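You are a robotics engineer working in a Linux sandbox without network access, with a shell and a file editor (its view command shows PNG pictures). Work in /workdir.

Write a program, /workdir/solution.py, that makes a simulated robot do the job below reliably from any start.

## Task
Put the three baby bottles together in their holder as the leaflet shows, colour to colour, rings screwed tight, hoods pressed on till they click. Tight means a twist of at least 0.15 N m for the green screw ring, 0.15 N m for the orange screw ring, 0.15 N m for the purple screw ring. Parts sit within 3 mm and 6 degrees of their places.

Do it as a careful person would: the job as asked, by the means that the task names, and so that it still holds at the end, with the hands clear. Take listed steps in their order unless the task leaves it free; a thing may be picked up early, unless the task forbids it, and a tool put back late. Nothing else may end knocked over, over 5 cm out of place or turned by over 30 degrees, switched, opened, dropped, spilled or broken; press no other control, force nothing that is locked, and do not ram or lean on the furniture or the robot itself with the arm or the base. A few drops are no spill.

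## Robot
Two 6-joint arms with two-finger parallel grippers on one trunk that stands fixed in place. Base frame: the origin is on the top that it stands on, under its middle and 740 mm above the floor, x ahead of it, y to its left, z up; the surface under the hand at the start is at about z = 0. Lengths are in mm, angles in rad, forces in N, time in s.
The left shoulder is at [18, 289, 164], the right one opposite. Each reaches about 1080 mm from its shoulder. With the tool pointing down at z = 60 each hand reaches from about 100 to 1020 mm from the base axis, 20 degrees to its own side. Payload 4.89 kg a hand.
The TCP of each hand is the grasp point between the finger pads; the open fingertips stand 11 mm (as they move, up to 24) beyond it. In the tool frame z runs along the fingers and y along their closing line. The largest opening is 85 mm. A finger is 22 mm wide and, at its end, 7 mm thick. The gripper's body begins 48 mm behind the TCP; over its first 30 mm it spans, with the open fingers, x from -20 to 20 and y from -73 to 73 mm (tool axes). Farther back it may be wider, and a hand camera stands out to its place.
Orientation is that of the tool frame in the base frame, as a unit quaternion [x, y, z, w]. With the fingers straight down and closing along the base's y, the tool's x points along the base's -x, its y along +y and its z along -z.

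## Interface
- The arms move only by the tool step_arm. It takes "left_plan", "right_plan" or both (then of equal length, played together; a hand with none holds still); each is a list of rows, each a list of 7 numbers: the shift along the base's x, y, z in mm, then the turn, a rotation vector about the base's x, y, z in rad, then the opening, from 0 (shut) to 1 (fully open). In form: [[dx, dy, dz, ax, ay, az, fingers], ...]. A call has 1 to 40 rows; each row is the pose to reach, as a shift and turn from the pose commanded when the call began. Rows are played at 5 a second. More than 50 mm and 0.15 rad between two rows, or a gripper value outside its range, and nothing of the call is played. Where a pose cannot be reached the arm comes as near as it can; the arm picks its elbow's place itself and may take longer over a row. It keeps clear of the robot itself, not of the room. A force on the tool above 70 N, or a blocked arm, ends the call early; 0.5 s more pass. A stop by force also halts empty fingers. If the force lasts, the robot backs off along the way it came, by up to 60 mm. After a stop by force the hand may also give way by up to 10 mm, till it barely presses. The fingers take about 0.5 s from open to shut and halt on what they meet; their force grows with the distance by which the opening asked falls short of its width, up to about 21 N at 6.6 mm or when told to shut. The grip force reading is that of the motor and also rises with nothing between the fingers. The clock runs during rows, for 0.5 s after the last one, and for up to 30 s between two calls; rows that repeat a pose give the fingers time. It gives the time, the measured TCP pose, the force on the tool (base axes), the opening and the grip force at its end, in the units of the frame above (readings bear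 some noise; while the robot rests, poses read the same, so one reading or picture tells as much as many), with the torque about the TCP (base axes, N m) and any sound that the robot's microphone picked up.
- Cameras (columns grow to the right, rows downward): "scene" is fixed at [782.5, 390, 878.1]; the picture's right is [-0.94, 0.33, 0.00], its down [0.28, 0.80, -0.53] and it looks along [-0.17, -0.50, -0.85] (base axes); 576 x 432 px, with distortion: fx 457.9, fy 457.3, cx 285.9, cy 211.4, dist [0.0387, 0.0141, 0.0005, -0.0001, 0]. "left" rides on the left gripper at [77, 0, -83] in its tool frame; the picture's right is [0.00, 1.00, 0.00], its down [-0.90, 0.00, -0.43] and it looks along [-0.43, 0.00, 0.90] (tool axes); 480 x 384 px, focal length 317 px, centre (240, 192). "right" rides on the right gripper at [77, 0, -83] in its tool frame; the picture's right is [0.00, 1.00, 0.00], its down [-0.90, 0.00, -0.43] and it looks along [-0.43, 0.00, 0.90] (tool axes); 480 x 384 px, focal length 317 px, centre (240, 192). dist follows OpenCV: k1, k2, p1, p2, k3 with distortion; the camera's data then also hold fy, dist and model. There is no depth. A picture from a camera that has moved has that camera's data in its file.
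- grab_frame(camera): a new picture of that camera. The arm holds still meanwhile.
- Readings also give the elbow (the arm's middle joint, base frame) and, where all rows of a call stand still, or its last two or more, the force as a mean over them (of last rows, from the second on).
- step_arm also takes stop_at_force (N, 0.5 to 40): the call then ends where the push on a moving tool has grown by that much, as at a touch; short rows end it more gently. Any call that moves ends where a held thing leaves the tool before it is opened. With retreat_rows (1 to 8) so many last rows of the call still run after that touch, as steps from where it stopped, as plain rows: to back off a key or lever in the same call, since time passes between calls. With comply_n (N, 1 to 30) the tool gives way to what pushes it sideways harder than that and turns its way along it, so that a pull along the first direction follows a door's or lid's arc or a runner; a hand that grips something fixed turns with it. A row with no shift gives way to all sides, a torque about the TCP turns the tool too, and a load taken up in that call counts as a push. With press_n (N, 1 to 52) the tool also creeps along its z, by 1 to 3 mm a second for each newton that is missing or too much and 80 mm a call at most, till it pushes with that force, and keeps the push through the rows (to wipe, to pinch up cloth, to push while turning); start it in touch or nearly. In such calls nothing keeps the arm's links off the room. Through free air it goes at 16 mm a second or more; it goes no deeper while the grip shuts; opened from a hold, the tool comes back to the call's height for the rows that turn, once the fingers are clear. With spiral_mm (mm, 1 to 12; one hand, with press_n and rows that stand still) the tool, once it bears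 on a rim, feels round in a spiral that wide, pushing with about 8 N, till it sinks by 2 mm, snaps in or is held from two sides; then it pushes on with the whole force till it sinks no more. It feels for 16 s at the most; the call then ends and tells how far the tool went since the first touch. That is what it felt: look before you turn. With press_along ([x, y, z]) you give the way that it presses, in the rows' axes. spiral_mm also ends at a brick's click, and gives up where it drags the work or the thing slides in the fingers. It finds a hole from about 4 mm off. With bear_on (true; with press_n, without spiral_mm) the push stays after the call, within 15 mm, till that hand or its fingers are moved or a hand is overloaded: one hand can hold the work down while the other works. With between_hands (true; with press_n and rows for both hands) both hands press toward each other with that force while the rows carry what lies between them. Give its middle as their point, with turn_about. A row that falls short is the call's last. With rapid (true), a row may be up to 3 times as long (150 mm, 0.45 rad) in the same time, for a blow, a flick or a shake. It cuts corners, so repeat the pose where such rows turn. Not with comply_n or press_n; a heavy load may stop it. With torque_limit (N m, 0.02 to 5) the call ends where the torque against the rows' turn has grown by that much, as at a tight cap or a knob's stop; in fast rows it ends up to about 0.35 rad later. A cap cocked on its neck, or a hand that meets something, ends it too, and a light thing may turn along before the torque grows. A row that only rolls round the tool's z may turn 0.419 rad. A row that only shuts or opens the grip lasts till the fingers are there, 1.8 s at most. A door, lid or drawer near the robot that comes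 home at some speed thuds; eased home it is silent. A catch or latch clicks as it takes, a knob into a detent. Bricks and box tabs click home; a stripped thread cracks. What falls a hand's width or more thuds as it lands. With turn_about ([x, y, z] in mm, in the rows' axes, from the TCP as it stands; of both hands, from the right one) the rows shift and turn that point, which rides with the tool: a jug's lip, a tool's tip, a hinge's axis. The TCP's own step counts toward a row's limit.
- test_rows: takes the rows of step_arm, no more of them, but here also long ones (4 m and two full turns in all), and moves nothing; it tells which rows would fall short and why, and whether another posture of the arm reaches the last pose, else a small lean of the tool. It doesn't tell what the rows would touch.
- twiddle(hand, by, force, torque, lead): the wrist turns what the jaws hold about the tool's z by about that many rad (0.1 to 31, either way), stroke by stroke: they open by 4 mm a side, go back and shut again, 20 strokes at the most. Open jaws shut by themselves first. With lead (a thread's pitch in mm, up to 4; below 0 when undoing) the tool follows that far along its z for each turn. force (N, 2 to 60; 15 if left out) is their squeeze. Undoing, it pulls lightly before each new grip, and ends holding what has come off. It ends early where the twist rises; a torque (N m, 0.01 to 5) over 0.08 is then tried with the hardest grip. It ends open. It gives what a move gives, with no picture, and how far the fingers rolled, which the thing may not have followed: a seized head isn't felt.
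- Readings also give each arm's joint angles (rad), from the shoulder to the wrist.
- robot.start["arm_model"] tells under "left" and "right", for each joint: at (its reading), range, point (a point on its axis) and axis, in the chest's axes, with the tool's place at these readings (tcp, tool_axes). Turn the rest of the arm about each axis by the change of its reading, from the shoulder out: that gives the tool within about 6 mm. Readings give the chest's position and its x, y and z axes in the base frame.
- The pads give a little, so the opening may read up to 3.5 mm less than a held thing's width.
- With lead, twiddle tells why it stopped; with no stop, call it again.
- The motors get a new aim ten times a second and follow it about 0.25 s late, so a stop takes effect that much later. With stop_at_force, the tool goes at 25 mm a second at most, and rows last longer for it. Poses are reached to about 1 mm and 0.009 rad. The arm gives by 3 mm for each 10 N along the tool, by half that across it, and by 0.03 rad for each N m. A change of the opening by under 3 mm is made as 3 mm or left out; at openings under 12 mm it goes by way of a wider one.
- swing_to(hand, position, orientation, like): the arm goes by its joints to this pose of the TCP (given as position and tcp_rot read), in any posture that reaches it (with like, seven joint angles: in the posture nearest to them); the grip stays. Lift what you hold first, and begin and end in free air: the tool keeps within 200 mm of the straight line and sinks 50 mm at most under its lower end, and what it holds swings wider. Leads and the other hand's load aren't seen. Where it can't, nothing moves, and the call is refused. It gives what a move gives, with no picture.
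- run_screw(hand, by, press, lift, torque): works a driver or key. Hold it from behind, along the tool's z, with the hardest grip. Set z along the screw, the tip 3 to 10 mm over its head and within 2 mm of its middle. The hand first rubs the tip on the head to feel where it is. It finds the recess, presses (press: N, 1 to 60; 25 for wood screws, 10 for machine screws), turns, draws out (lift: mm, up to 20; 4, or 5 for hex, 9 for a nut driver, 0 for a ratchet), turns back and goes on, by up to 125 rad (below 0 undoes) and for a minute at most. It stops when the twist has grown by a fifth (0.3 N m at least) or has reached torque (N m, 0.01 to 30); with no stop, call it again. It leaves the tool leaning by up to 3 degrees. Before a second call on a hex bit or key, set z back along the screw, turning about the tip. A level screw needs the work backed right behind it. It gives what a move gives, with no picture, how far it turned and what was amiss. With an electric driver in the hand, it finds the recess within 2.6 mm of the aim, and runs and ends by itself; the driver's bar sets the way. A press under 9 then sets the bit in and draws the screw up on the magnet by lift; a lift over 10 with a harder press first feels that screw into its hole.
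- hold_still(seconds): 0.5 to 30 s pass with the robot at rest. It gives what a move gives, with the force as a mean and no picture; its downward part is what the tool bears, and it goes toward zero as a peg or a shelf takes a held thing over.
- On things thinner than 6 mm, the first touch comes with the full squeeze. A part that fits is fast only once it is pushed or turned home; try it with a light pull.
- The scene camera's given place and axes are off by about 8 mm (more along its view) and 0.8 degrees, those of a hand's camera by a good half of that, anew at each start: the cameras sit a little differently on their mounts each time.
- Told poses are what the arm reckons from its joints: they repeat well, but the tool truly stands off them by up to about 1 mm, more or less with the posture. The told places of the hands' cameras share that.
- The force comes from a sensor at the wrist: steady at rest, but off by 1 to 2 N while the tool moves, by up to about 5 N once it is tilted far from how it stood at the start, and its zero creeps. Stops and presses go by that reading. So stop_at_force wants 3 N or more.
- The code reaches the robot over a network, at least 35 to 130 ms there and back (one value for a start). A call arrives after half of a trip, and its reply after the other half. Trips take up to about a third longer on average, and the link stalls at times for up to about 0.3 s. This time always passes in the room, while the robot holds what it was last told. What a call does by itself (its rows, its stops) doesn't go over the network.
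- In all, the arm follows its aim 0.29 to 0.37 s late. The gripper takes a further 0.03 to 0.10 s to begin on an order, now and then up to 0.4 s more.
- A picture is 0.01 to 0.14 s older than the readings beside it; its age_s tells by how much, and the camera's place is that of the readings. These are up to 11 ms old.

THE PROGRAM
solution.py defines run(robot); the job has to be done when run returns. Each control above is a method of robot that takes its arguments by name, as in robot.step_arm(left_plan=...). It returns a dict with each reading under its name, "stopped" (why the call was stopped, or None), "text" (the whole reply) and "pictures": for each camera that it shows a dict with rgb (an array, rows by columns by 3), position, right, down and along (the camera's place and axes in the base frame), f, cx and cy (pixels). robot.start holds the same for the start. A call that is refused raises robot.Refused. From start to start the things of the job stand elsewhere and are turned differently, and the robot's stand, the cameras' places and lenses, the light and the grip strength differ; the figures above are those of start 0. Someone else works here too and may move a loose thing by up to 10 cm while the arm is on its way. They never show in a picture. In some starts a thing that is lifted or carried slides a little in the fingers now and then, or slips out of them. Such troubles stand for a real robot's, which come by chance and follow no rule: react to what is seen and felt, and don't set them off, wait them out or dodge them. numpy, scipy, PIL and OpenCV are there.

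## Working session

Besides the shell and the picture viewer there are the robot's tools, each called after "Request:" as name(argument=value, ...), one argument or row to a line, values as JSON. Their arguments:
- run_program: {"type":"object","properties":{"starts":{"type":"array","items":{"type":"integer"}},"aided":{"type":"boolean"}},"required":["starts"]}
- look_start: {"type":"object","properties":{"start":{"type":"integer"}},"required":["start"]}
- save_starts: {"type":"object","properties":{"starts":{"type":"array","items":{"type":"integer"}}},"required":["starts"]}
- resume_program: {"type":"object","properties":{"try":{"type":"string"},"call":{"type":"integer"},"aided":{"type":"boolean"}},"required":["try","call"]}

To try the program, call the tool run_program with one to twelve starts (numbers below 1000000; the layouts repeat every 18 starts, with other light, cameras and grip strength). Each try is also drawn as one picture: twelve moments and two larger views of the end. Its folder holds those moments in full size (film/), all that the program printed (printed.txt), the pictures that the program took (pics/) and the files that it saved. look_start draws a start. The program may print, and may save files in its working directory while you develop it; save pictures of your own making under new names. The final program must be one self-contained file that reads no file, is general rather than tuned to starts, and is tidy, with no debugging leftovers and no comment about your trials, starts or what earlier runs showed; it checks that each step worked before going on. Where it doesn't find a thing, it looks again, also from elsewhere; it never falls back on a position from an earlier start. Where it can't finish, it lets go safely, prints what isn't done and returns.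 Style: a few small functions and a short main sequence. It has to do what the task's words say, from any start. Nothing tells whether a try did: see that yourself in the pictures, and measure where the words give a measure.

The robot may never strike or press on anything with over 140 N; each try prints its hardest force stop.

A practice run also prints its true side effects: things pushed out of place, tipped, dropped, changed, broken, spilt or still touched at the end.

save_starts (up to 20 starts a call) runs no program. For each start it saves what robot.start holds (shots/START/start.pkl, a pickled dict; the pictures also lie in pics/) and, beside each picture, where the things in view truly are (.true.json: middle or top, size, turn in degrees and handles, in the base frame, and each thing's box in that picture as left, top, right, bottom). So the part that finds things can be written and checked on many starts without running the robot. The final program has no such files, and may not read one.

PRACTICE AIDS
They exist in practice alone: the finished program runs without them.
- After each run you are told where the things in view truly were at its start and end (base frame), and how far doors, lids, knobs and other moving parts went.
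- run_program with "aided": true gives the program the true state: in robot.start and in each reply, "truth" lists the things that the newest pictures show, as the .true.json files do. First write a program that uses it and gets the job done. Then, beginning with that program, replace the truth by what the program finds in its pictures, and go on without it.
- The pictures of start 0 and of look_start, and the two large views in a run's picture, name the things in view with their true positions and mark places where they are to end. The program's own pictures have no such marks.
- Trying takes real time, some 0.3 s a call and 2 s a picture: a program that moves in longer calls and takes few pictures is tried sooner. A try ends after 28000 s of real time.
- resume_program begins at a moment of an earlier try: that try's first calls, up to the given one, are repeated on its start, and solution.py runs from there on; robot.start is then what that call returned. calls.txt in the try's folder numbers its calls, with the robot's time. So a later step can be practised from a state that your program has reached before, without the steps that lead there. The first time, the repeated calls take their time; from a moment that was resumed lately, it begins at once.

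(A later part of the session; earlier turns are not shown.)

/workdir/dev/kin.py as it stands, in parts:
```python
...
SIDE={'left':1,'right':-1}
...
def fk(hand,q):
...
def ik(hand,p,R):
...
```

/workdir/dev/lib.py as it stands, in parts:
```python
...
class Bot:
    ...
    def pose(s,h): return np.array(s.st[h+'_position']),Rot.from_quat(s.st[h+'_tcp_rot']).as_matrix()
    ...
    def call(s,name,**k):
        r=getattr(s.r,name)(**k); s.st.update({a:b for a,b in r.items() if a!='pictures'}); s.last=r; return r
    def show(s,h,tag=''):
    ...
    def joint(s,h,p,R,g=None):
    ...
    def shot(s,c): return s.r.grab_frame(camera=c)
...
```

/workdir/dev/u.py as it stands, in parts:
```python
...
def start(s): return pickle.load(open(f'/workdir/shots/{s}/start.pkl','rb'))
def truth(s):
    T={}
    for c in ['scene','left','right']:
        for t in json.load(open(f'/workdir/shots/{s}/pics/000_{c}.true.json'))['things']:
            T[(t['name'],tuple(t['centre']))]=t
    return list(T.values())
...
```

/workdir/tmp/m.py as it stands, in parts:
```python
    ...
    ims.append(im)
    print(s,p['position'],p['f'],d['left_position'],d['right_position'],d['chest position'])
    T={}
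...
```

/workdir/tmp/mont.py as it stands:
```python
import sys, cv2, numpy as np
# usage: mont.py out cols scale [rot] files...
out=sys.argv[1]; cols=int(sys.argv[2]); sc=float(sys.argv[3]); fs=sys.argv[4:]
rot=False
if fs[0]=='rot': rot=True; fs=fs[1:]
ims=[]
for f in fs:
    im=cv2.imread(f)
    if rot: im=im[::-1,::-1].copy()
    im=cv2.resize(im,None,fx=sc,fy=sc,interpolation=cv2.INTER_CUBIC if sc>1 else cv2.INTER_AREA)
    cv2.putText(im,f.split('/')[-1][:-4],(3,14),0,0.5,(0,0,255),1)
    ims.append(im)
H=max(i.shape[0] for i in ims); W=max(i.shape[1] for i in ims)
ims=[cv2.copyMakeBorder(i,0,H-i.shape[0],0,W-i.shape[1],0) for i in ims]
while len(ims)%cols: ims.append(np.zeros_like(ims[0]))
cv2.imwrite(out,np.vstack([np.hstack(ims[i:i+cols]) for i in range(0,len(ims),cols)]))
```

View /workdir/tmp/a.png

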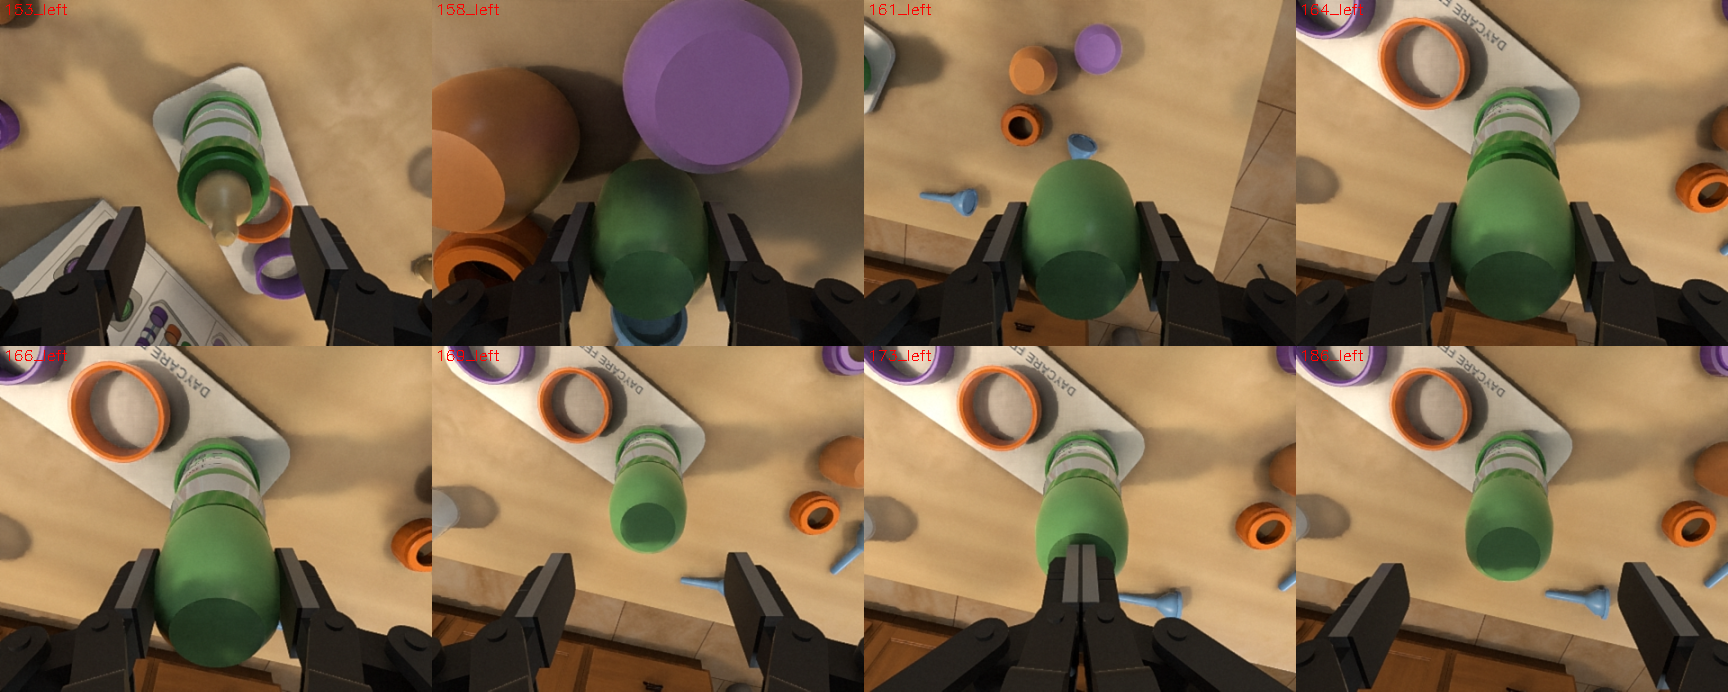

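```bash
cd /workdir; python - <<'E'
import sys; sys.path.insert(0,'dev')
from u import *
from kin import *
np.set_printoptions(precision=2,suppress=True,linewidth=200)
for s in range(18):
    st=start(s); print(s,st['left_position'],np.round(st['left_joint angles'],2),st['right_position'],np.round(st['right_joint angles'],2),st['chest position'],st['pictures']['left']['f'])
print(st.keys()); print(st['arm_model']['left'])
for s in (9,12,16):
    print(s,[(t['name'].replace('bottle','b').replace('screw ','')[:14],[int(x) for x in t['centre'][:2]]) for t in truth(s)])
E
```

```text
0 [547.6, 122.7, 338.2] [0.31 0.15 0.   1.43 1.58 1.57 0.31] [612.8, -328.0, 308.8] [-0.08  0.13  0.    1.53  1.66  1.57 -0.08] [-0.1, -0.1, 164.0] 317.4
1 [543.8, 136.0, 295.1] [0.29 0.13 0.   1.56 1.7  1.57 0.29] [500.3, -254.2, 351.5] [ 0.07 -0.1   0.    1.65  1.56  1.57  0.07] [-0.1, 0.1, 163.9] 317.4
2 [680.8, 221.2, 243.7] [0.1  0.37 0.   1.4  1.76 1.57 0.1 ] [630.8, -277.6, 317.1] [0.01 0.19 0.   1.43 1.62 1.57 0.02] [0.0, 0.1, 164.1] 317.4
3 [545.7, 130.8, 284.2] [0.3  0.15 0.   1.57 1.72 1.57 0.3 ] [546.2, -270.2, 283.5] [0.03 0.01 0.   1.72 1.73 1.57 0.03] [0.0, -0.1, 164.0] 317.4
4 [528.4, 189.6, 248.6] [0.2  0.06 0.   1.76 1.82 1.57 0.2 ] [606.6, -390.5, 290.4] [-0.19  0.1   0.    1.61  1.71  1.57 -0.19] [0.0, 0.0, 164.0] 317.4
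5 [533.0, 176.3, 280.6] [0.22 0.07 0.   1.67 1.74 1.57 0.22] [473.5, -301.5, 350.6] [-0.04 -0.2   0.    1.74  1.54  1.57 -0.04] [-0.2, 0.1, 164.2] 317.4
6 [523.0, 203.2, 348.0] [0.17 0.   0.   1.57 1.57 1.57 0.17] [621.0, -286.3, 249.8] [-0.    0.19  0.    1.62  1.8   1.57  0.  ] [-0.1, 0.0, 163.9] 317.4
7 [588.5, 241.1, 245.7] [0.08 0.14 0.   1.68 1.82 1.57 0.08] [597.4, -265.1, 242.9] [0.04 0.15 0.   1.68 1.83 1.57 0.04] [-0.0, 0.1, 164.0] 317.4
8 [541.7, 145.3, 326.7] [0.27 0.11 0.   1.51 1.62 1.57 0.27] [568.5, -242.6, 309.8] [0.08 0.07 0.   1.59 1.66 1.57 0.08] [0.1, -0.1, 163.8] 317.4
9 [619.1, 416.7, 320.0] [-0.24  0.12  0.    1.51  1.63  1.57 -0.24] [542.1, -144.2, 256.2] [0.28 0.13 0.   1.66 1.79 1.57 0.28] [-0.1, 0.1, 164.1] 317.4
10 [541.8, 145.2, 319.8] [0.27 0.11 0.   1.52 1.63 1.57 0.27] [560.0, -304.2, 339.2] [-0.04  0.01  0.    1.58  1.59  1.57 -0.04] [-0.1, -0.1, 163.9] 317.4
11 [533.0, 176.0, 279.2] [0.22 0.07 0.   1.67 1.74 1.57 0.22] [533.7, -283.3, 253.3] [ 0.   -0.01  0.    1.83  1.81  1.57  0.  ] [-0.1, -0.0, 164.0] 317.4
12 [498.3, 257.0, 258.9] [ 0.06 -0.08  0.    1.88  1.8   1.57  0.07] [550.2, -108.9, 332.5] [0.33 0.17 0.   1.42 1.59 1.57 0.33] [-0.1, 0.1, 163.7] 317.4
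13 [545.5, 132.2, 292.0] [0.3  0.14 0.   1.56 1.7  1.57 0.3 ] [492.5, -270.2, 323.6] [ 0.04 -0.13  0.    1.75  1.62  1.57  0.04] [-0.0, -0.1, 164.1] 317.4
14 [549.8, 110.7, 291.2] [0.33 0.18 0.   1.52 1.7  1.57 0.33] [624.8, -370.1, 298.9] [-0.15  0.14  0.    1.54  1.69  1.57 -0.15] [0.1, 0.0, 164.3] 317.4
15 [584.7, 204.9, 309.2] [0.15 0.14 0.   1.52 1.66 1.57 0.15] [641.2, -376.1, 251.2] [-0.16  0.2   0.    1.6   1.8   1.57 -0.16] [-0.1, -0.0, 164.0] 317.4
16 [520.0, 210.9, 349.2] [ 0.16 -0.01  0.    1.58  1.57  1.57  0.16] [546.6, -125.5, 284.3] [0.3  0.15 0.   1.57 1.72 1.57 0.3 ] [-0.0, -0.1, 164.0] 317.4
17 [533.5, 174.2, 260.7] [0.22 0.08 0.   1.71 1.79 1.57 0.22] [620.4, -372.1, 291.5] [-0.16  0.14  0.    1.57  1.7   1.57 -0.16] [-0.2, -0.1, 164.1] 317.4
dict_keys(['stopped', 'text', 'time_s', 'left_position', 'left_tcp_rot', 'left_ft_force', 'left_moment', 'left_finger_gap', 'left_grasp_force', 'left_joint angles', 'left_elbow', 'right_position', 'right_tcp_rot', 'right_ft_force', 'right_moment', 'right_finger_gap', 'right_grasp_force', 'right_joint angles', 'right_elbow', 'chest position', 'chest axes', 'pictures', 'arm_model'])
{'at': [0.22515, 0.07941, 0.0, 1.70955, 1.78914, 1.5708, 0.22567], 'range': [[-2.96706, 2.96706], [-1.65806, 1.95477], [0.0, 0.0], [0.03491, 2.86234], [-1.15192, 4.76475], [-2.96706, 2.96706], [-3.05433, 3.05433]], 'point': [[60.0, 420.0, 0.0], [29.2, 285.5, 0.0], [29.2, 285.5, 0.0], [91.3, 405.6, 423.7], [464.4, 320.2, 338.8], [436.0, 196.4, 338.8], [533.5, 174.0, 238.8]], 'axis': [[0.0, 0.0, -1.0], [0.2233, 0.9747, 0.0], [0.0, 0.0, 0.0], [0.2233, 0.9747, 0.0], [-0.2233, -0.9747, 0.0], [0.9747, -0.2233, 0.0], [0.0, 0.0001, 1.0]], 'slides': [False, False, False, False, False, False, False], 'tcp': [533.5, 174.0, 96.8], 'tool_axes': [[-1.0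, -0.0004, 0.0], [-0.0004, 1.0, -0.0001], [0.0, -0.0001, -1.0]]}
9 [('b holder', [389, 19]), ('green banded b', [219, 373]), ('vent tube', [291, 309]), ('rubber teat', [661, -109]), ('orange banded ', [528, -94]), ('vent tube', [265, 253]), ('rubber teat', [599, -151]), ('purple banded ', [591, -7]), ('vent tube', [183, 282]), ('rubber teat', [96, 96]), ('green ring', [362, 225]), ('green b hood', [117, 230]), ('orange ring', [211, 205]), ('orange b hood', [145, 173]), ('purple ring', [187, 131]), ('purple b hood', [63, 194])]
12 [('b holder', [390, 67]), ('green banded b', [227, 361]), ('vent tube', [329, 271]), ('rubber teat', [661, -99]), ('orange banded ', [540, -85]), ('vent tube', [266, 247]), ('rubber teat', [618, -135]), ('purple banded ', [592, -1]), ('vent tube', [153, 312]), ('rubber teat', [137, 45]), ('green ring', [233, 177]), ('green b hood', [117, 230]), ('orange ring', [191, 219]), ('orange b hood', [145, 173]), ('purple ring', [187, 131]), ('purple b hood', [74, 187])]
16 [('b holder', [380, -23]), ('green banded b', [232, 349]), ('vent tube', [320, 271]), ('rubber teat', [655, -81]), ('orange banded ', [529, -94]), ('vent tube', [268, 241]), ('rubber teat', [587, -153]), ('purple banded ', [574, -9]), ('vent tube', [166, 294]), ('rubber teat', [110, 71]), ('green ring', [316, 180]), ('green b hood', [117, 230]), ('orange ring', [191, 219]), ('orange b hood', [141, 156]), ('purple ring', [196, 92]), ('purple b hood', [74, 187])]
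```

```bash
cd /workdir; cat > solution.py <<'E'
import sys, pickle; sys.path.insert(0,'/workdir/dev')
from lib import *
def run(robot):
    b=Bot(robot); out=[]
    for h in SIDE:
        p,R=b.cmd[h]; q=ik(h,p,R); q[1]=-0.12; q[2]=1.42; q[3]=1.3; q[4]=np.pi/2
        b.joint(h,*fk(h,q)[:2])
    for h in SIDE:
        q=ik(h,*b.cmd[h])
        for r in (0,-1.3,-2.6,1.3,2.6):
            q[5]=r; b.joint(h,*fk(h,q)[:2]); rep=b.shot(h)
            out.append(dict(hand=h,pic=rep['pictures'][h],truth=rep['truth'],pose=b.pose(h),gap=b.st[h+'_finger_gap']))
        q[5]=0; b.joint(h,*fk(h,q)[:2])
    pickle.dump(out,open('survey.pkl','wb'))
E
python - <<'E'
import sys; sys.path.insert(0,'dev')
from lib import *
print(fk('left',np.array([.2,-.12,1.42,1.3,np.pi/2,0]))[:2])
E
```

```text
(array([451.707, 203.872, 448.803]), array([[-0.98 ,  0.199,  0.   ],
       [ 0.199,  0.98 , -0.   ],
       [-0.   , -0.   , -1.   ]]))
```

Request:
run_program(
  starts=[18,19,20,21,22,23,24,25,26],
  aided=true,
)

```text
start 18: the program ran to its end; ended at 46 s after 26 calls; force stops 0; side effects: none; picture: runs/014_start18/film.png
truly, at the start (base frame, mm): bottle holder middle [511.0, -39.0, 19.0], turned -6.0 degrees; green banded bottle middle [655.0, 236.0, 55.0], turned -91.0 degrees; vent tube middle [664.0, 137.0, 11.0], turned 46.0 degrees; rubber teat middle [664.0, -360.0, 22.0], turned -154.0 degrees; orange banded bottle middle [558.0, -289.0, 55.0], turned -163.0 degrees; vent tube middle [601.0, 102.0, 11.0], turned 47.0 degrees; rubber teat middle [600.0, -395.0, 22.0], turned 178.0 degrees; purple banded bottle middle [648.0, -242.0, 55.0], turned 57.0 degrees; vent tube middle [575.0, 243.0, 11.0], turned -124.0 degrees; rubber teat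 middle [378.0, 107.0, 22.0], turned -106.0 degrees; green screw ring middle [540.0, 110.0, 11.0], turned -180.0 degrees; green bottle hood middle [495.0, 230.0, 23.0], turned 90.0 degrees; orange screw ring middle [540.0, 170.0, 11.0], turned 90.0 degrees; orange bottle hood middle [475.0, 170.0, 23.0], turned 90.0 degrees; purple screw ring middle [475.0, 110.0, 11.0], turned -180.0 degrees; purple bottle hood middle [435.0, 230.0, 23.0], turned -90.0 degrees
truly, at the end (base frame, mm): bottle holder middle [511.0, -39.0, 19.0], turned -6.0 degrees; green banded bottle middle [655.0, 236.0, 55.0], turned -91.0 degrees; vent tube middle [664.0, 137.0, 11.0], turned 46.0 degrees; rubber teat middle [664.0, -360.0, 22.0], turned -154.0 degrees; orange banded bottle middle [558.0, -289.0, 55.0], turned -163.0 degrees; vent tube middle [601.0, 102.0, 11.0], turned 47.0 degrees; rubber teat middle [600.0, -395.0, 22.0], turned 178.0 degrees; purple banded bottle middle [648.0, -242.0, 55.0], turned 57.0 degrees; vent tube middle [575.0, 243.0, 11.0], turned -124.0 degrees; rubber teat middle [378.0, 107.0, 22.0], turned -106.0 degrees; green screw ring middle [540.0, 110.0, 11.0], turned -180.0 degrees; green bottle hood middle [495.0, 230.0, 23.0], turned 90.0 degrees; orange screw ring middle [540.0, 170.0, 11.0], turned 90.0 degrees; orange bottle hood middle [475.0, 170.0, 23.0], turned 90.0 degrees; purple screw ring middle [475.0, 110.0, 11.0], turned -180.0 degrees; purple bottle hood middle [435.0, 230.0, 23.0], turned -90.0 degrees

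start 19: the program ran to its end; ended at 48 s after 26 calls; force stops 0; side effects: none; picture: runs/014_start19/film.png
truly, at the start (base frame, mm): bottle holder middle [499.0, -111.0, 19.0], turned -110.0 degrees; green banded bottle middle [651.0, 253.0, 55.0], turned -178.0 degrees; vent tube middle [670.0, 91.0, 11.0], turned 51.0 degrees; rubber teat middle [669.0, -328.0, 22.0], turned -155.0 degrees; orange banded bottle middle [665.0, -255.0, 55.0], turned 90.0 degrees; vent tube middle [613.0, 137.0, 11.0], turned 141.0 degrees; rubber teat middle [588.0, -328.0, 22.0], turned -167.0 degrees; purple banded bottle middle [666.0, -409.0, 55.0], turned -67.0 degrees; vent tube middle [573.0, 243.0, 11.0], turned -129.0 degrees; rubber teat middle [462.0, 106.0, 22.0], turned 16.0 degrees; green screw ring middle [540.0, 110.0, 11.0], turned -180.0 degrees; green bottle hood middle [495.0, 230.0, 23.0], turned 90.0 degrees; orange screw ring middle [540.0, 170.0, 11.0], turned 90.0 degrees; orange bottle hood middle [475.0, 170.0, 23.0], turned 90.0 degrees; purple screw ring middle [381.0, 117.0, 11.0], turned 121.0 degrees; purple bottle hood middle [435.0, 230.0, 23.0], turned 0.0 degrees
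truly, at the end (base frame, mm): bottle holder middle [499.0, -111.0, 19.0], turned -110.0 degrees; green banded bottle middle [651.0, 253.0, 55.0], turned -178.0 degrees; vent tube middle [670.0, 91.0, 11.0], turned 51.0 degrees; rubber teat middle [669.0, -328.0, 22.0], turned -155.0 degrees; orange banded bottle middle [665.0, -255.0, 55.0], turned 90.0 degrees; vent tube middle [613.0, 137.0, 11.0], turned 141.0 degrees; rubber teat middle [588.0, -328.0, 22.0], turned -167.0 degrees; purple banded bottle middle [666.0, -409.0, 55.0], turned -67.0 degrees; vent tube middle [573.0, 243.0, 11.0], turned -129.0 degrees; rubber teat middle [462.0, 106.0, 22.0], turned 16.0 degrees; green screw ring middle [540.0, 110.0, 11.0], turned -180.0 degrees; green bottle hood middle [495.0, 230.0, 23.0], turned 90.0 degrees; orange screw ring middle [540.0, 170.0, 11.0], turned 90.0 degrees; orange bottle hood middle [475.0, 170.0, 23.0], turned 90.0 degrees; purple screw ring middle [381.0, 117.0, 11.0], turned 121.0 degrees; purple bottle hood middle [435.0, 230.0, 23.0], turned 0.0 degrees

start 20: the program ran to its end; ended at 47 s after 26 calls; force stops 0; side effects: none; picture: runs/014_start20/film.png
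truly, at the start (base frame, mm): bottle holder middle [540.0, -88.0, 19.0], turned -171.0 degrees; green banded bottle middle [674.0, 239.0, 55.0], turned -164.0 degrees; vent tube middle [671.0, 123.0, 11.0], turned 26.0 degrees; rubber teat middle [665.0, -325.0, 22.0], turned 163.0 degrees; orange banded bottle middle [558.0, -293.0, 55.0], turned 171.0 degrees; vent tube middle [604.0, 130.0, 11.0], turned 139.0 degrees; rubber teat middle [584.0, -366.0, 22.0], turned -172.0 degrees; purple banded bottle middle [667.0, -423.0, 55.0], turned -9.0 degrees; vent tube middle [582.0, 257.0, 11.0], turned -127.0 degrees; rubber teat middle [400.0, 143.0, 22.0], turned -44.0 degrees; green screw ring middle [540.0, 110.0, 11.0], turned -180.0 degrees; green bottle hood middle [495.0, 230.0, 23.0], turned 90.0 degrees; orange screw ring middle [540.0, 170.0, 11.0], turned -180.0 degrees; orange bottle hood middle [426.0, 43.0, 23.0], turned -75.0 degrees; purple screw ring middle [475.0, 110.0, 11.0], turned -180.0 degrees; purple bottle hood middle [431.0, 238.0, 23.0], turned -88.0 degrees
truly, at the end (base frame, mm): bottle holder middle [540.0, -88.0, 19.0], turned -171.0 degrees; green banded bottle middle [674.0, 239.0, 55.0], turned -164.0 degrees; vent tube middle [671.0, 123.0, 11.0], turned 26.0 degrees; rubber teat middle [665.0, -325.0, 22.0], turned 163.0 degrees; orange banded bottle middle [558.0, -293.0, 55.0], turned 171.0 degrees; vent tube middle [604.0, 130.0, 11.0], turned 139.0 degrees; rubber teat middle [584.0, -366.0, 22.0], turned -172.0 degrees; purple banded bottle middle [667.0, -423.0, 55.0], turned -9.0 degrees; vent tube middle [582.0, 257.0, 11.0], turned -127.0 degrees; rubber teat middle [400.0, 143.0, 22.0], turned -44.0 degrees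; green screw ring middle [540.0, 110.0, 11.0], turned -180.0 degrees; green bottle hood middle [495.0, 230.0, 23.0], turned 90.0 degrees; orange screw ring middle [540.0, 170.0, 11.0], turned -180.0 degrees; orange bottle hood middle [426.0, 43.0, 23.0], turned -75.0 degrees; purple screw ring middle [475.0, 110.0, 11.0], turned -180.0 degrees; purple bottle hood middle [431.0, 238.0, 23.0], turned -88.0 degrees

start 21: the program ran to its end; ended at 47 s after 26 calls; force stops 0; side effects: none; picture: runs/014_start21/film.png
truly, at the start (base frame, mm): bottle holder middle [522.0, -32.0, 19.0], turned -162.0 degrees; green banded bottle middle [661.0, 228.0, 55.0], turned -166.0 degrees; vent tube middle [663.0, 119.0, 11.0], turned 35.0 degrees; rubber teat middle [644.0, -344.0, 22.0], turned 176.0 degrees; orange banded bottle middle [536.0, -436.0, 55.0], turned 96.0 degrees; vent tube middle [613.0, 137.0, 11.0], turned 141.0 degrees; rubber teat middle [547.0, -335.0, 22.0], turned 169.0 degrees; purple banded bottle middle [667.0, -439.0, 55.0], turned -42.0 degrees; vent tube middle [573.0, 243.0, 11.0], turned -129.0 degrees; rubber teat middle [410.0, 97.0, 22.0], turned 5.0 degrees; green screw ring middle [544.0, 105.0, 11.0], turned 176.0 degrees; green bottle hood middle [495.0, 230.0, 23.0], turned 90.0 degrees; orange screw ring middle [540.0, 170.0, 11.0], turned 90.0 degrees; orange bottle hood middle [475.0, 170.0, 23.0], turned 90.0 degrees; purple screw ring middle [475.0, 110.0, 11.0], turned -180.0 degrees; purple bottle hood middle [435.0, 230.0, 23.0], turned -90.0 degrees
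truly, at the end (base frame, mm): bottle holder middle [522.0, -32.0, 19.0], turned -162.0 degrees; green banded bottle middle [661.0, 228.0, 55.0], turned -166.0 degrees; vent tube middle [663.0, 119.0, 11.0], turned 35.0 degrees; rubber teat middle [644.0, -344.0, 22.0], turned 176.0 degrees; orange banded bottle middle [536.0, -436.0, 55.0], turned 96.0 degrees; vent tube middle [613.0, 137.0, 11.0], turned 141.0 degrees; rubber teat middle [547.0, -335.0, 22.0], turned 169.0 degrees; purple banded bottle middle [667.0, -439.0, 55.0], turned -42.0 degrees; vent tube middle [573.0, 243.0, 11.0], turned -129.0 degrees; rubber teat middle [410.0, 97.0, 22.0], turned 5.0 degrees; green screw ring middle [544.0, 105.0, 11.0], turned 176.0 degrees; green bottle hood middle [495.0, 230.0, 23.0], turned 90.0 degrees; orange screw ring middle [540.0, 170.0, 11.0], turned 90.0 degrees; orange bottle hood middle [475.0, 170.0, 23.0], turned 90.0 degrees; purple screw ring middle [475.0, 110.0, 11.0], turned -180.0 degrees; purple bottle hood middle [435.0, 230.0, 23.0], turned -90.0 degrees

start 22: the program ran to its end; ended at 47 s after 26 calls; force stops 0; side effects: none; picture: runs/014_start22/film.png
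truly, at the start (base frame, mm): bottle holder middle [558.0, -78.0, 19.0], turned -144.0 degrees; green banded bottle middle [651.0, 244.0, 55.0], turned -177.0 degrees; vent tube middle [676.0, 100.0, 11.0], turned 41.0 degrees; rubber teat middle [658.0, -339.0, 22.0], turned 174.0 degrees; orange banded bottle middle [551.0, -432.0, 55.0], turned -40.0 degrees; vent tube middle [612.0, 117.0, 11.0], turned 43.0 degrees; rubber teat middle [565.0, -344.0, 22.0], turned -163.0 degrees; purple banded bottle middle [637.0, -269.0, 55.0], turned -175.0 degrees; vent tube middle [573.0, 243.0, 11.0], turned -129.0 degrees; rubber teat middle [390.0, 110.0, 22.0], turned 149.0 degrees; green screw ring middle [540.0, 110.0, 11.0], turned -180.0 degrees; green bottle hood middle [495.0, 230.0, 23.0], turned 90.0 degrees; orange screw ring middle [540.0, 170.0, 11.0], turned 90.0 degrees; orange bottle hood middle [475.0, 170.0, 23.0], turned 90.0 degrees; purple screw ring middle [475.0, 110.0, 11.0], turned 90.0 degrees; purple bottle hood middle [435.0, 230.0, 23.0], turned -90.0 degrees
truly, at the end (base frame, mm): bottle holder middle [558.0, -78.0, 19.0], turned -144.0 degrees; green banded bottle middle [651.0, 244.0, 55.0], turned -177.0 degrees; vent tube middle [676.0, 100.0, 11.0], turned 41.0 degrees; rubber teat middle [658.0, -339.0, 22.0], turned 174.0 degrees; orange banded bottle middle [551.0, -432.0, 55.0], turned -40.0 degrees; vent tube middle [612.0, 117.0, 11.0], turned 43.0 degrees; rubber teat middle [565.0, -344.0, 22.0], turned -163.0 degrees; purple banded bottle middle [637.0, -269.0, 55.0], turned -175.0 degrees; vent tube middle [573.0, 243.0, 11.0], turned -129.0 degrees; rubber teat middle [390.0, 110.0, 22.0], turned 149.0 degrees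; green screw ring middle [540.0, 110.0, 11.0], turned -180.0 degrees; green bottle hood middle [495.0, 230.0, 23.0], turned 90.0 degrees; orange screw ring middle [540.0, 170.0, 11.0], turned 90.0 degrees; orange bottle hood middle [475.0, 170.0, 23.0], turned 90.0 degrees; purple screw ring middle [475.0, 110.0, 11.0], turned 90.0 degrees; purple bottle hood middle [435.0, 230.0, 23.0], turned -90.0 degrees

start 23: the program ran to its end; ended at 46 s after 26 calls; force stops 0; side effects: none; picture: runs/014_start23/film.png
truly, at the start (base frame, mm): bottle holder middle [510.0, -125.0, 19.0], turned 177.0 degrees; green banded bottle middle [643.0, 50.0, 55.0], turned 55.0 degrees; vent tube middle [667.0, 137.0, 11.0], turned 39.0 degrees; rubber teat middle [641.0, -347.0, 22.0], turned 171.0 degrees; orange banded bottle middle [663.0, -430.0, 55.0], turned -23.0 degrees; vent tube middle [613.0, 137.0, 11.0], turned 141.0 degrees; rubber teat middle [559.0, -339.0, 22.0], turned -175.0 degrees; purple banded bottle middle [652.0, -241.0, 55.0], turned -2.0 degrees; vent tube middle [581.0, 219.0, 11.0], turned -129.0 degrees; rubber teat middle [376.0, 126.0, 22.0], turned -94.0 degrees; green screw ring middle [544.0, 113.0, 11.0], turned -174.0 degrees; green bottle hood middle [495.0, 230.0, 23.0], turned 90.0 degrees; orange screw ring middle [679.0, 228.0, 11.0], turned -84.0 degrees; orange bottle hood middle [439.0, 141.0, 23.0], turned 84.0 degrees; purple screw ring middle [465.0, 64.0, 11.0], turned 72.0 degrees; purple bottle hood middle [435.0, 230.0, 23.0], turned 0.0 degrees
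truly, at the end (base frame, mm): bottle holder middle [510.0, -125.0, 19.0], turned 177.0 degrees; green banded bottle middle [643.0, 50.0, 55.0], turned 55.0 degrees; vent tube middle [667.0, 137.0, 11.0], turned 39.0 degrees; rubber teat middle [641.0, -347.0, 22.0], turned 171.0 degrees; orange banded bottle middle [663.0, -430.0, 55.0], turned -23.0 degrees; vent tube middle [613.0, 137.0, 11.0], turned 141.0 degrees; rubber teat middle [559.0, -339.0, 22.0], turned -175.0 degrees; purple banded bottle middle [652.0, -241.0, 55.0], turned -2.0 degrees; vent tube middle [581.0, 219.0, 11.0], turned -129.0 degrees; rubber teat middle [376.0, 126.0, 22.0], turned -94.0 degrees; green screw ring middle [544.0, 113.0, 11.0], turned -174.0 degrees; green bottle hood middle [495.0, 230.0, 23.0], turned 90.0 degrees; orange screw ring middle [679.0, 228.0, 11.0], turned -84.0 degrees; orange bottle hood middle [439.0, 141.0, 23.0], turned 84.0 degrees; purple screw ring middle [465.0, 64.0, 11.0], turned 72.0 degrees; purple bottle hood middle [435.0, 230.0, 23.0], turned 0.0 degrees

start 24: the program ran to its end; ended at 45 s after 26 calls; force stops 0; side effects: none; picture: runs/014_start24/film.png
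truly, at the start (base frame, mm): bottle holder middle [528.0, -137.0, 19.0], turned 88.0 degrees; green banded bottle middle [661.0, 234.0, 55.0], turned 171.0 degrees; vent tube middle [673.0, 81.0, 11.0], turned 50.0 degrees; rubber teat middle [678.0, -366.0, 22.0], turned -173.0 degrees; orange banded bottle middle [655.0, -270.0, 55.0], turned 100.0 degrees; vent tube middle [614.0, 132.0, 11.0], turned 142.0 degrees; rubber teat middle [599.0, -343.0, 22.0], turned -172.0 degrees; purple banded bottle middle [577.0, -436.0, 55.0], turned -73.0 degrees; vent tube middle [578.0, 259.0, 11.0], turned -133.0 degrees; rubber teat middle [383.0, 168.0, 22.0], turned 90.0 degrees; green screw ring middle [540.0, 90.0, 11.0], turned 171.0 degrees; green bottle hood middle [495.0, 230.0, 23.0], turned 90.0 degrees; orange screw ring middle [540.0, 170.0, 11.0], turned 90.0 degrees; orange bottle hood middle [475.0, 170.0, 23.0], turned 90.0 degrees; purple screw ring middle [442.0, 51.0, 11.0], turned -159.0 degrees; purple bottle hood middle [435.0, 230.0, 23.0], turned 0.0 degrees
truly, at the end (base frame, mm): bottle holder middle [528.0, -137.0, 19.0], turned 88.0 degrees; green banded bottle middle [661.0, 234.0, 55.0], turned 171.0 degrees; vent tube middle [673.0, 81.0, 11.0], turned 50.0 degrees; rubber teat middle [678.0, -366.0, 22.0], turned -173.0 degrees; orange banded bottle middle [655.0, -270.0, 55.0], turned 100.0 degrees; vent tube middle [614.0, 132.0, 11.0], turned 142.0 degrees; rubber teat middle [599.0, -343.0, 22.0], turned -172.0 degrees; purple banded bottle middle [577.0, -436.0, 55.0], turned -73.0 degrees; vent tube middle [578.0, 259.0, 11.0], turned -133.0 degrees; rubber teat middle [383.0, 168.0, 22.0], turned 90.0 degrees; green screw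 ring middle [540.0, 90.0, 11.0], turned 171.0 degrees; green bottle hood middle [495.0, 230.0, 23.0], turned 90.0 degrees; orange screw ring middle [540.0, 170.0, 11.0], turned 90.0 degrees; orange bottle hood middle [475.0, 170.0, 23.0], turned 90.0 degrees; purple screw ring middle [442.0, 51.0, 11.0], turned -159.0 degrees; purple bottle hood middle [435.0, 230.0, 23.0], turned 0.0 degrees

start 25: the program ran to its end; ended at 45 s after 26 calls; force stops 0; side effects: none; picture: runs/014_start25/film.png
truly, at the start (base frame, mm): bottle holder middle [542.0, -114.0, 19.0], turned 86.0 degrees; green banded bottle middle [673.0, 44.0, 55.0], turned 128.0 degrees; vent tube middle [668.0, 191.0, 11.0], turned 45.0 degrees; rubber teat middle [651.0, -376.0, 22.0], turned -172.0 degrees; orange banded bottle middle [565.0, -290.0, 55.0], turned 176.0 degrees; vent tube middle [615.0, 140.0, 11.0], turned 139.0 degrees; rubber teat middle [563.0, -370.0, 22.0], turned 164.0 degrees; purple banded bottle middle [678.0, -260.0, 55.0], turned -177.0 degrees; vent tube middle [595.0, 243.0, 11.0], turned 154.0 degrees; rubber teat middle [413.0, 168.0, 22.0], turned -173.0 degrees; green screw ring middle [544.0, 98.0, 11.0], turned 168.0 degrees; green bottle hood middle [503.0, 255.0, 23.0], turned 93.0 degrees; orange screw ring middle [540.0, 170.0, 11.0], turned -180.0 degrees; orange bottle hood middle [475.0, 170.0, 23.0], turned 90.0 degrees; purple screw ring middle [475.0, 110.0, 11.0], turned 90.0 degrees; purple bottle hood middle [435.0, 230.0, 23.0], turned -90.0 degrees
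truly, at the end (base frame, mm): bottle holder middle [542.0, -114.0, 19.0], turned 86.0 degrees; green banded bottle middle [673.0, 44.0, 55.0], turned 128.0 degrees; vent tube middle [668.0, 191.0, 11.0], turned 45.0 degrees; rubber teat middle [651.0, -376.0, 22.0], turned -172.0 degrees; orange banded bottle middle [565.0, -290.0, 55.0], turned 176.0 degrees; vent tube middle [615.0, 140.0, 11.0], turned 139.0 degrees; rubber teat middle [563.0, -370.0, 22.0], turned 164.0 degrees; purple banded bottle middle [678.0, -260.0, 55.0], turned -177.0 degrees; vent tube middle [595.0, 243.0, 11.0], turned 154.0 degrees; rubber teat middle [413.0, 168.0, 22.0], turned -173.0 degrees; green screw ring middle [544.0, 98.0, 11.0], turned 168.0 degrees; green bottle hood middle [503.0, 255.0, 23.0], turned 93.0 degrees; orange screw ring middle [540.0, 170.0, 11.0], turned -180.0 degrees; orange bottle hood middle [475.0, 170.0, 23.0], turned 90.0 degrees; purple screw ring middle [475.0, 110.0, 11.0], turned 90.0 degrees; purple bottle hood middle [435.0, 230.0, 23.0], turned -90.0 degrees

start 26: the program ran to its end; ended at 46 s after 26 calls; force stops 0; side effects: none; picture: runs/014_start26/film.png
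truly, at the start (base frame, mm): bottle holder middle [503.0, -62.0, 19.0], turned -59.0 degrees; green banded bottle middle [675.0, 229.0, 55.0], turned -180.0 degrees; vent tube middle [672.0, 69.0, 12.0], turned 99.0 degrees; rubber teat middle [678.0, -345.0, 22.0], turned 162.0 degrees; orange banded bottle middle [644.0, -422.0, 55.0], turned -68.0 degrees; vent tube middle [607.0, 137.0, 11.0], turned 142.0 degrees; rubber teat middle [554.0, -376.0, 22.0], turned -156.0 degrees; purple banded bottle middle [635.0, -257.0, 55.0], turned -67.0 degrees; vent tube middle [584.0, 233.0, 11.0], turned 139.0 degrees; rubber teat middle [404.0, 142.0, 22.0], turned -122.0 degrees; green screw ring middle [540.0, 110.0, 11.0], turned -180.0 degrees; green bottle hood middle [495.0, 230.0, 23.0], turned 90.0 degrees; orange screw ring middle [540.0, 170.0, 11.0], turned 90.0 degrees; orange bottle hood middle [475.0, 170.0, 23.0], turned 90.0 degrees; purple screw ring middle [475.0, 110.0, 11.0], turned -180.0 degrees; purple bottle hood middle [435.0, 230.0, 23.0], turned -90.0 degrees
truly, at the end (base frame, mm): bottle holder middle [503.0, -62.0, 19.0], turned -59.0 degrees; green banded bottle middle [675.0, 229.0, 55.0], turned -180.0 degrees; vent tube middle [672.0, 69.0, 12.0], turned 99.0 degrees; rubber teat middle [678.0, -345.0, 22.0], turned 162.0 degrees; orange banded bottle middle [644.0, -422.0, 55.0], turned -68.0 degrees; vent tube middle [607.0, 137.0, 11.0], turned 142.0 degrees; rubber teat middle [554.0, -376.0, 22.0], turned -156.0 degrees; purple banded bottle middle [635.0, -257.0, 55.0], turned -67.0 degrees; vent tube middle [584.0, 233.0, 11.0], turned 139.0 degrees; rubber teat middle [404.0, 142.0, 22.0], turned -122.0 degrees;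 green screw ring middle [540.0, 110.0, 11.0], turned -180.0 degrees; green bottle hood middle [495.0, 230.0, 23.0], turned 90.0 degrees; orange screw ring middle [540.0, 170.0, 11.0], turned 90.0 degrees; orange bottle hood middle [475.0, 170.0, 23.0], turned 90.0 degrees; purple screw ring middle [475.0, 110.0, 11.0], turned -180.0 degrees; purple bottle hood middle [435.0, 230.0, 23.0], turned -90.0 degrees
```

Request:
run_program(
  starts=[27,30,34],
  aided=true,
)

```text
start 27: the program ran to its end; ended at 47 s after 26 calls; force stops 0; side effects: none; picture: runs/015_start27/film.png
truly, at the start (base frame, mm): bottle holder middle [389.0, 19.0, 19.0], turned -103.0 degrees; green banded bottle middle [219.0, 373.0, 55.0], turned -88.0 degrees; vent tube middle [291.0, 309.0, 11.0], turned 84.0 degrees; rubber teat middle [661.0, -109.0, 22.0], turned -174.0 degrees; orange banded bottle middle [528.0, -94.0, 55.0], turned -143.0 degrees; vent tube middle [265.0, 253.0, 11.0], turned -169.0 degrees; rubber teat middle [599.0, -151.0, 22.0], turned -134.0 degrees; purple banded bottle middle [591.0, -7.0, 55.0], turned -133.0 degrees; vent tube middle [183.0, 282.0, 11.0], turned -85.0 degrees; rubber teat middle [96.0, 96.0, 22.0], turned 120.0 degrees; green screw ring middle [362.0, 225.0, 11.0], turned 60.0 degrees; green bottle hood middle [117.0, 230.0, 23.0], turned 135.0 degrees; orange screw ring middle [211.0, 205.0, 11.0], turned -127.0 degrees; orange bottle hood middle [145.0, 173.0, 23.0], turned 135.0 degrees; purple screw ring middle [187.0, 131.0, 11.0], turned 135.0 degrees; purple bottle hood middle [63.0, 194.0, 23.0], turned -47.0 degrees
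truly, at the end (base frame, mm): bottle holder middle [389.0, 19.0, 19.0], turned -103.0 degrees; green banded bottle middle [219.0, 373.0, 55.0], turned -88.0 degrees; vent tube middle [291.0, 309.0, 11.0], turned 84.0 degrees; rubber teat middle [661.0, -109.0, 22.0], turned -174.0 degrees; orange banded bottle middle [528.0, -94.0, 55.0], turned -143.0 degrees; vent tube middle [265.0, 253.0, 11.0], turned -169.0 degrees; rubber teat middle [599.0, -151.0, 22.0], turned -134.0 degrees; purple banded bottle middle [591.0, -7.0, 55.0], turned -133.0 degrees; vent tube middle [183.0, 282.0, 11.0], turned -85.0 degrees; rubber teat middle [96.0, 96.0, 22.0], turned 120.0 degrees; green screw ring middle [362.0, 225.0, 11.0], turned 60.0 degrees; green bottle hood middle [117.0, 230.0, 23.0], turned 135.0 degrees; orange screw ring middle [211.0, 205.0, 11.0], turned -127.0 degrees; orange bottle hood middle [145.0, 173.0, 23.0], turned 135.0 degrees; purple screw ring middle [187.0, 131.0, 11.0], turned 135.0 degrees; purple bottle hood middle [63.0, 194.0, 23.0], turned -47.0 degrees

start 30: the program ran to its end; ended at 46 s after 26 calls; force stops 0; side effects: none; picture: runs/015_start30/film.png
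truly, at the start (base frame, mm): bottle holder middle [390.0, 67.0, 19.0], turned 115.0 degrees; green banded bottle middle [227.0, 361.0, 55.0], turned -155.0 degrees; vent tube middle [329.0, 271.0, 11.0], turned 102.0 degrees; rubber teat middle [661.0, -99.0, 22.0], turned -142.0 degrees; orange banded bottle middle [540.0, -85.0, 55.0], turned -133.0 degrees; vent tube middle [266.0, 247.0, 11.0], turned -174.0 degrees; rubber teat middle [618.0, -135.0, 22.0], turned -139.0 degrees; purple banded bottle middle [592.0, -1.0, 55.0], turned -143.0 degrees; vent tube middle [153.0, 312.0, 11.0], turned -79.0 degrees; rubber teat middle [137.0, 45.0, 22.0], turned -17.0 degrees; green screw ring middle [233.0, 177.0, 11.0], turned -135.0 degrees; green bottle hood middle [117.0, 230.0, 23.0], turned 135.0 degrees; orange screw ring middle [191.0, 219.0, 11.0], turned -135.0 degrees; orange bottle hood middle [145.0, 173.0, 23.0], turned 135.0 degrees; purple screw ring middle [187.0, 131.0, 11.0], turned 135.0 degrees; purple bottle hood middle [74.0, 187.0, 23.0], turned -45.0 degrees
truly, at the end (base frame, mm): bottle holder middle [390.0, 67.0, 19.0], turned 115.0 degrees; green banded bottle middle [227.0, 361.0, 55.0], turned -155.0 degrees; vent tube middle [329.0, 271.0, 11.0], turned 102.0 degrees; rubber teat middle [661.0, -99.0, 22.0], turned -142.0 degrees; orange banded bottle middle [540.0, -85.0, 55.0], turned -133.0 degrees; vent tube middle [266.0, 247.0, 11.0], turned -174.0 degrees; rubber teat middle [618.0, -135.0, 22.0], turned -139.0 degrees; purple banded bottle middle [592.0, -1.0, 55.0], turned -143.0 degrees; vent tube middle [153.0, 312.0, 11.0], turned -79.0 degrees; rubber teat middle [137.0, 45.0, 22.0], turned -17.0 degrees;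 green screw ring middle [233.0, 177.0, 11.0], turned -135.0 degrees; green bottle hood middle [117.0, 230.0, 23.0], turned 135.0 degrees; orange screw ring middle [191.0, 219.0, 11.0], turned -135.0 degrees; orange bottle hood middle [145.0, 173.0, 23.0], turned 135.0 degrees; purple screw ring middle [187.0, 131.0, 11.0], turned 135.0 degrees; purple bottle hood middle [74.0, 187.0, 23.0], turned -45.0 degrees

start 34: the program ran to its end; ended at 48 s after 26 calls; force stops 0; side effects: none; picture: runs/015_start34/film.png
truly, at the start (base frame, mm): bottle holder middle [380.0, -23.0, 19.0], turned 56.0 degrees; green banded bottle middle [232.0, 349.0, 55.0], turned -151.0 degrees; vent tube middle [320.0, 271.0, 11.0], turned 72.0 degrees; rubber teat middle [655.0, -81.0, 22.0], turned -136.0 degrees; orange banded bottle middle [529.0, -94.0, 55.0], turned -122.0 degrees; vent tube middle [268.0, 241.0, 11.0], turned -178.0 degrees; rubber teat middle [587.0, -153.0, 22.0], turned -158.0 degrees; purple banded bottle middle [574.0, -9.0, 55.0], turned -40.0 degrees; vent tube middle [166.0, 294.0, 11.0], turned -78.0 degrees; rubber teat middle [110.0, 71.0, 22.0], turned 116.0 degrees; green screw ring middle [316.0, 180.0, 11.0], turned -139.0 degrees; green bottle hood middle [117.0, 230.0, 23.0], turned 135.0 degrees; orange screw ring middle [191.0, 219.0, 11.0], turned -135.0 degrees; orange bottle hood middle [141.0, 156.0, 23.0], turned 139.0 degrees; purple screw ring middle [196.0, 92.0, 11.0], turned -128.0 degrees; purple bottle hood middle [74.0, 187.0, 23.0], turned -45.0 degrees
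truly, at the end (base frame, mm): bottle holder middle [380.0, -23.0, 19.0], turned 56.0 degrees; green banded bottle middle [232.0, 349.0, 55.0], turned -151.0 degrees; vent tube middle [320.0, 271.0, 11.0], turned 72.0 degrees; rubber teat middle [655.0, -81.0, 22.0], turned -136.0 degrees; orange banded bottle middle [529.0, -94.0, 55.0], turned -122.0 degrees; vent tube middle [268.0, 241.0, 11.0], turned -178.0 degrees; rubber teat middle [587.0, -153.0, 22.0], turned -158.0 degrees; purple banded bottle middle [574.0, -9.0, 55.0], turned -40.0 degrees; vent tube middle [166.0, 294.0, 11.0], turned -78.0 degrees; rubber teat middle [110.0, 71.0, 22.0], turned 116.0 degrees; green screw ring middle [316.0, 180.0, 11.0], turned -139.0 degrees; green bottle hood middle [117.0, 230.0, 23.0], turned 135.0 degrees; orange screw ring middle [191.0, 219.0, 11.0], turned -135.0 degrees; orange bottle hood middle [141.0, 156.0, 23.0], turned 139.0 degrees; purple screw ring middle [196.0, 92.0, 11.0], turned -128.0 degrees; purple bottle hood middle [74.0, 187.0, 23.0], turned -45.0 degrees
```

```bash
cd /workdir; ls runs/015_start27/pics/*.png | wc -l; python tmp/mont.py tmp/a.png 5 0.8 $(ls runs/015_start27/pics/*.png | grep -v 000_) $(ls runs/014_start20/pics/*.png | grep -v 000_)
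```

```text
13
```

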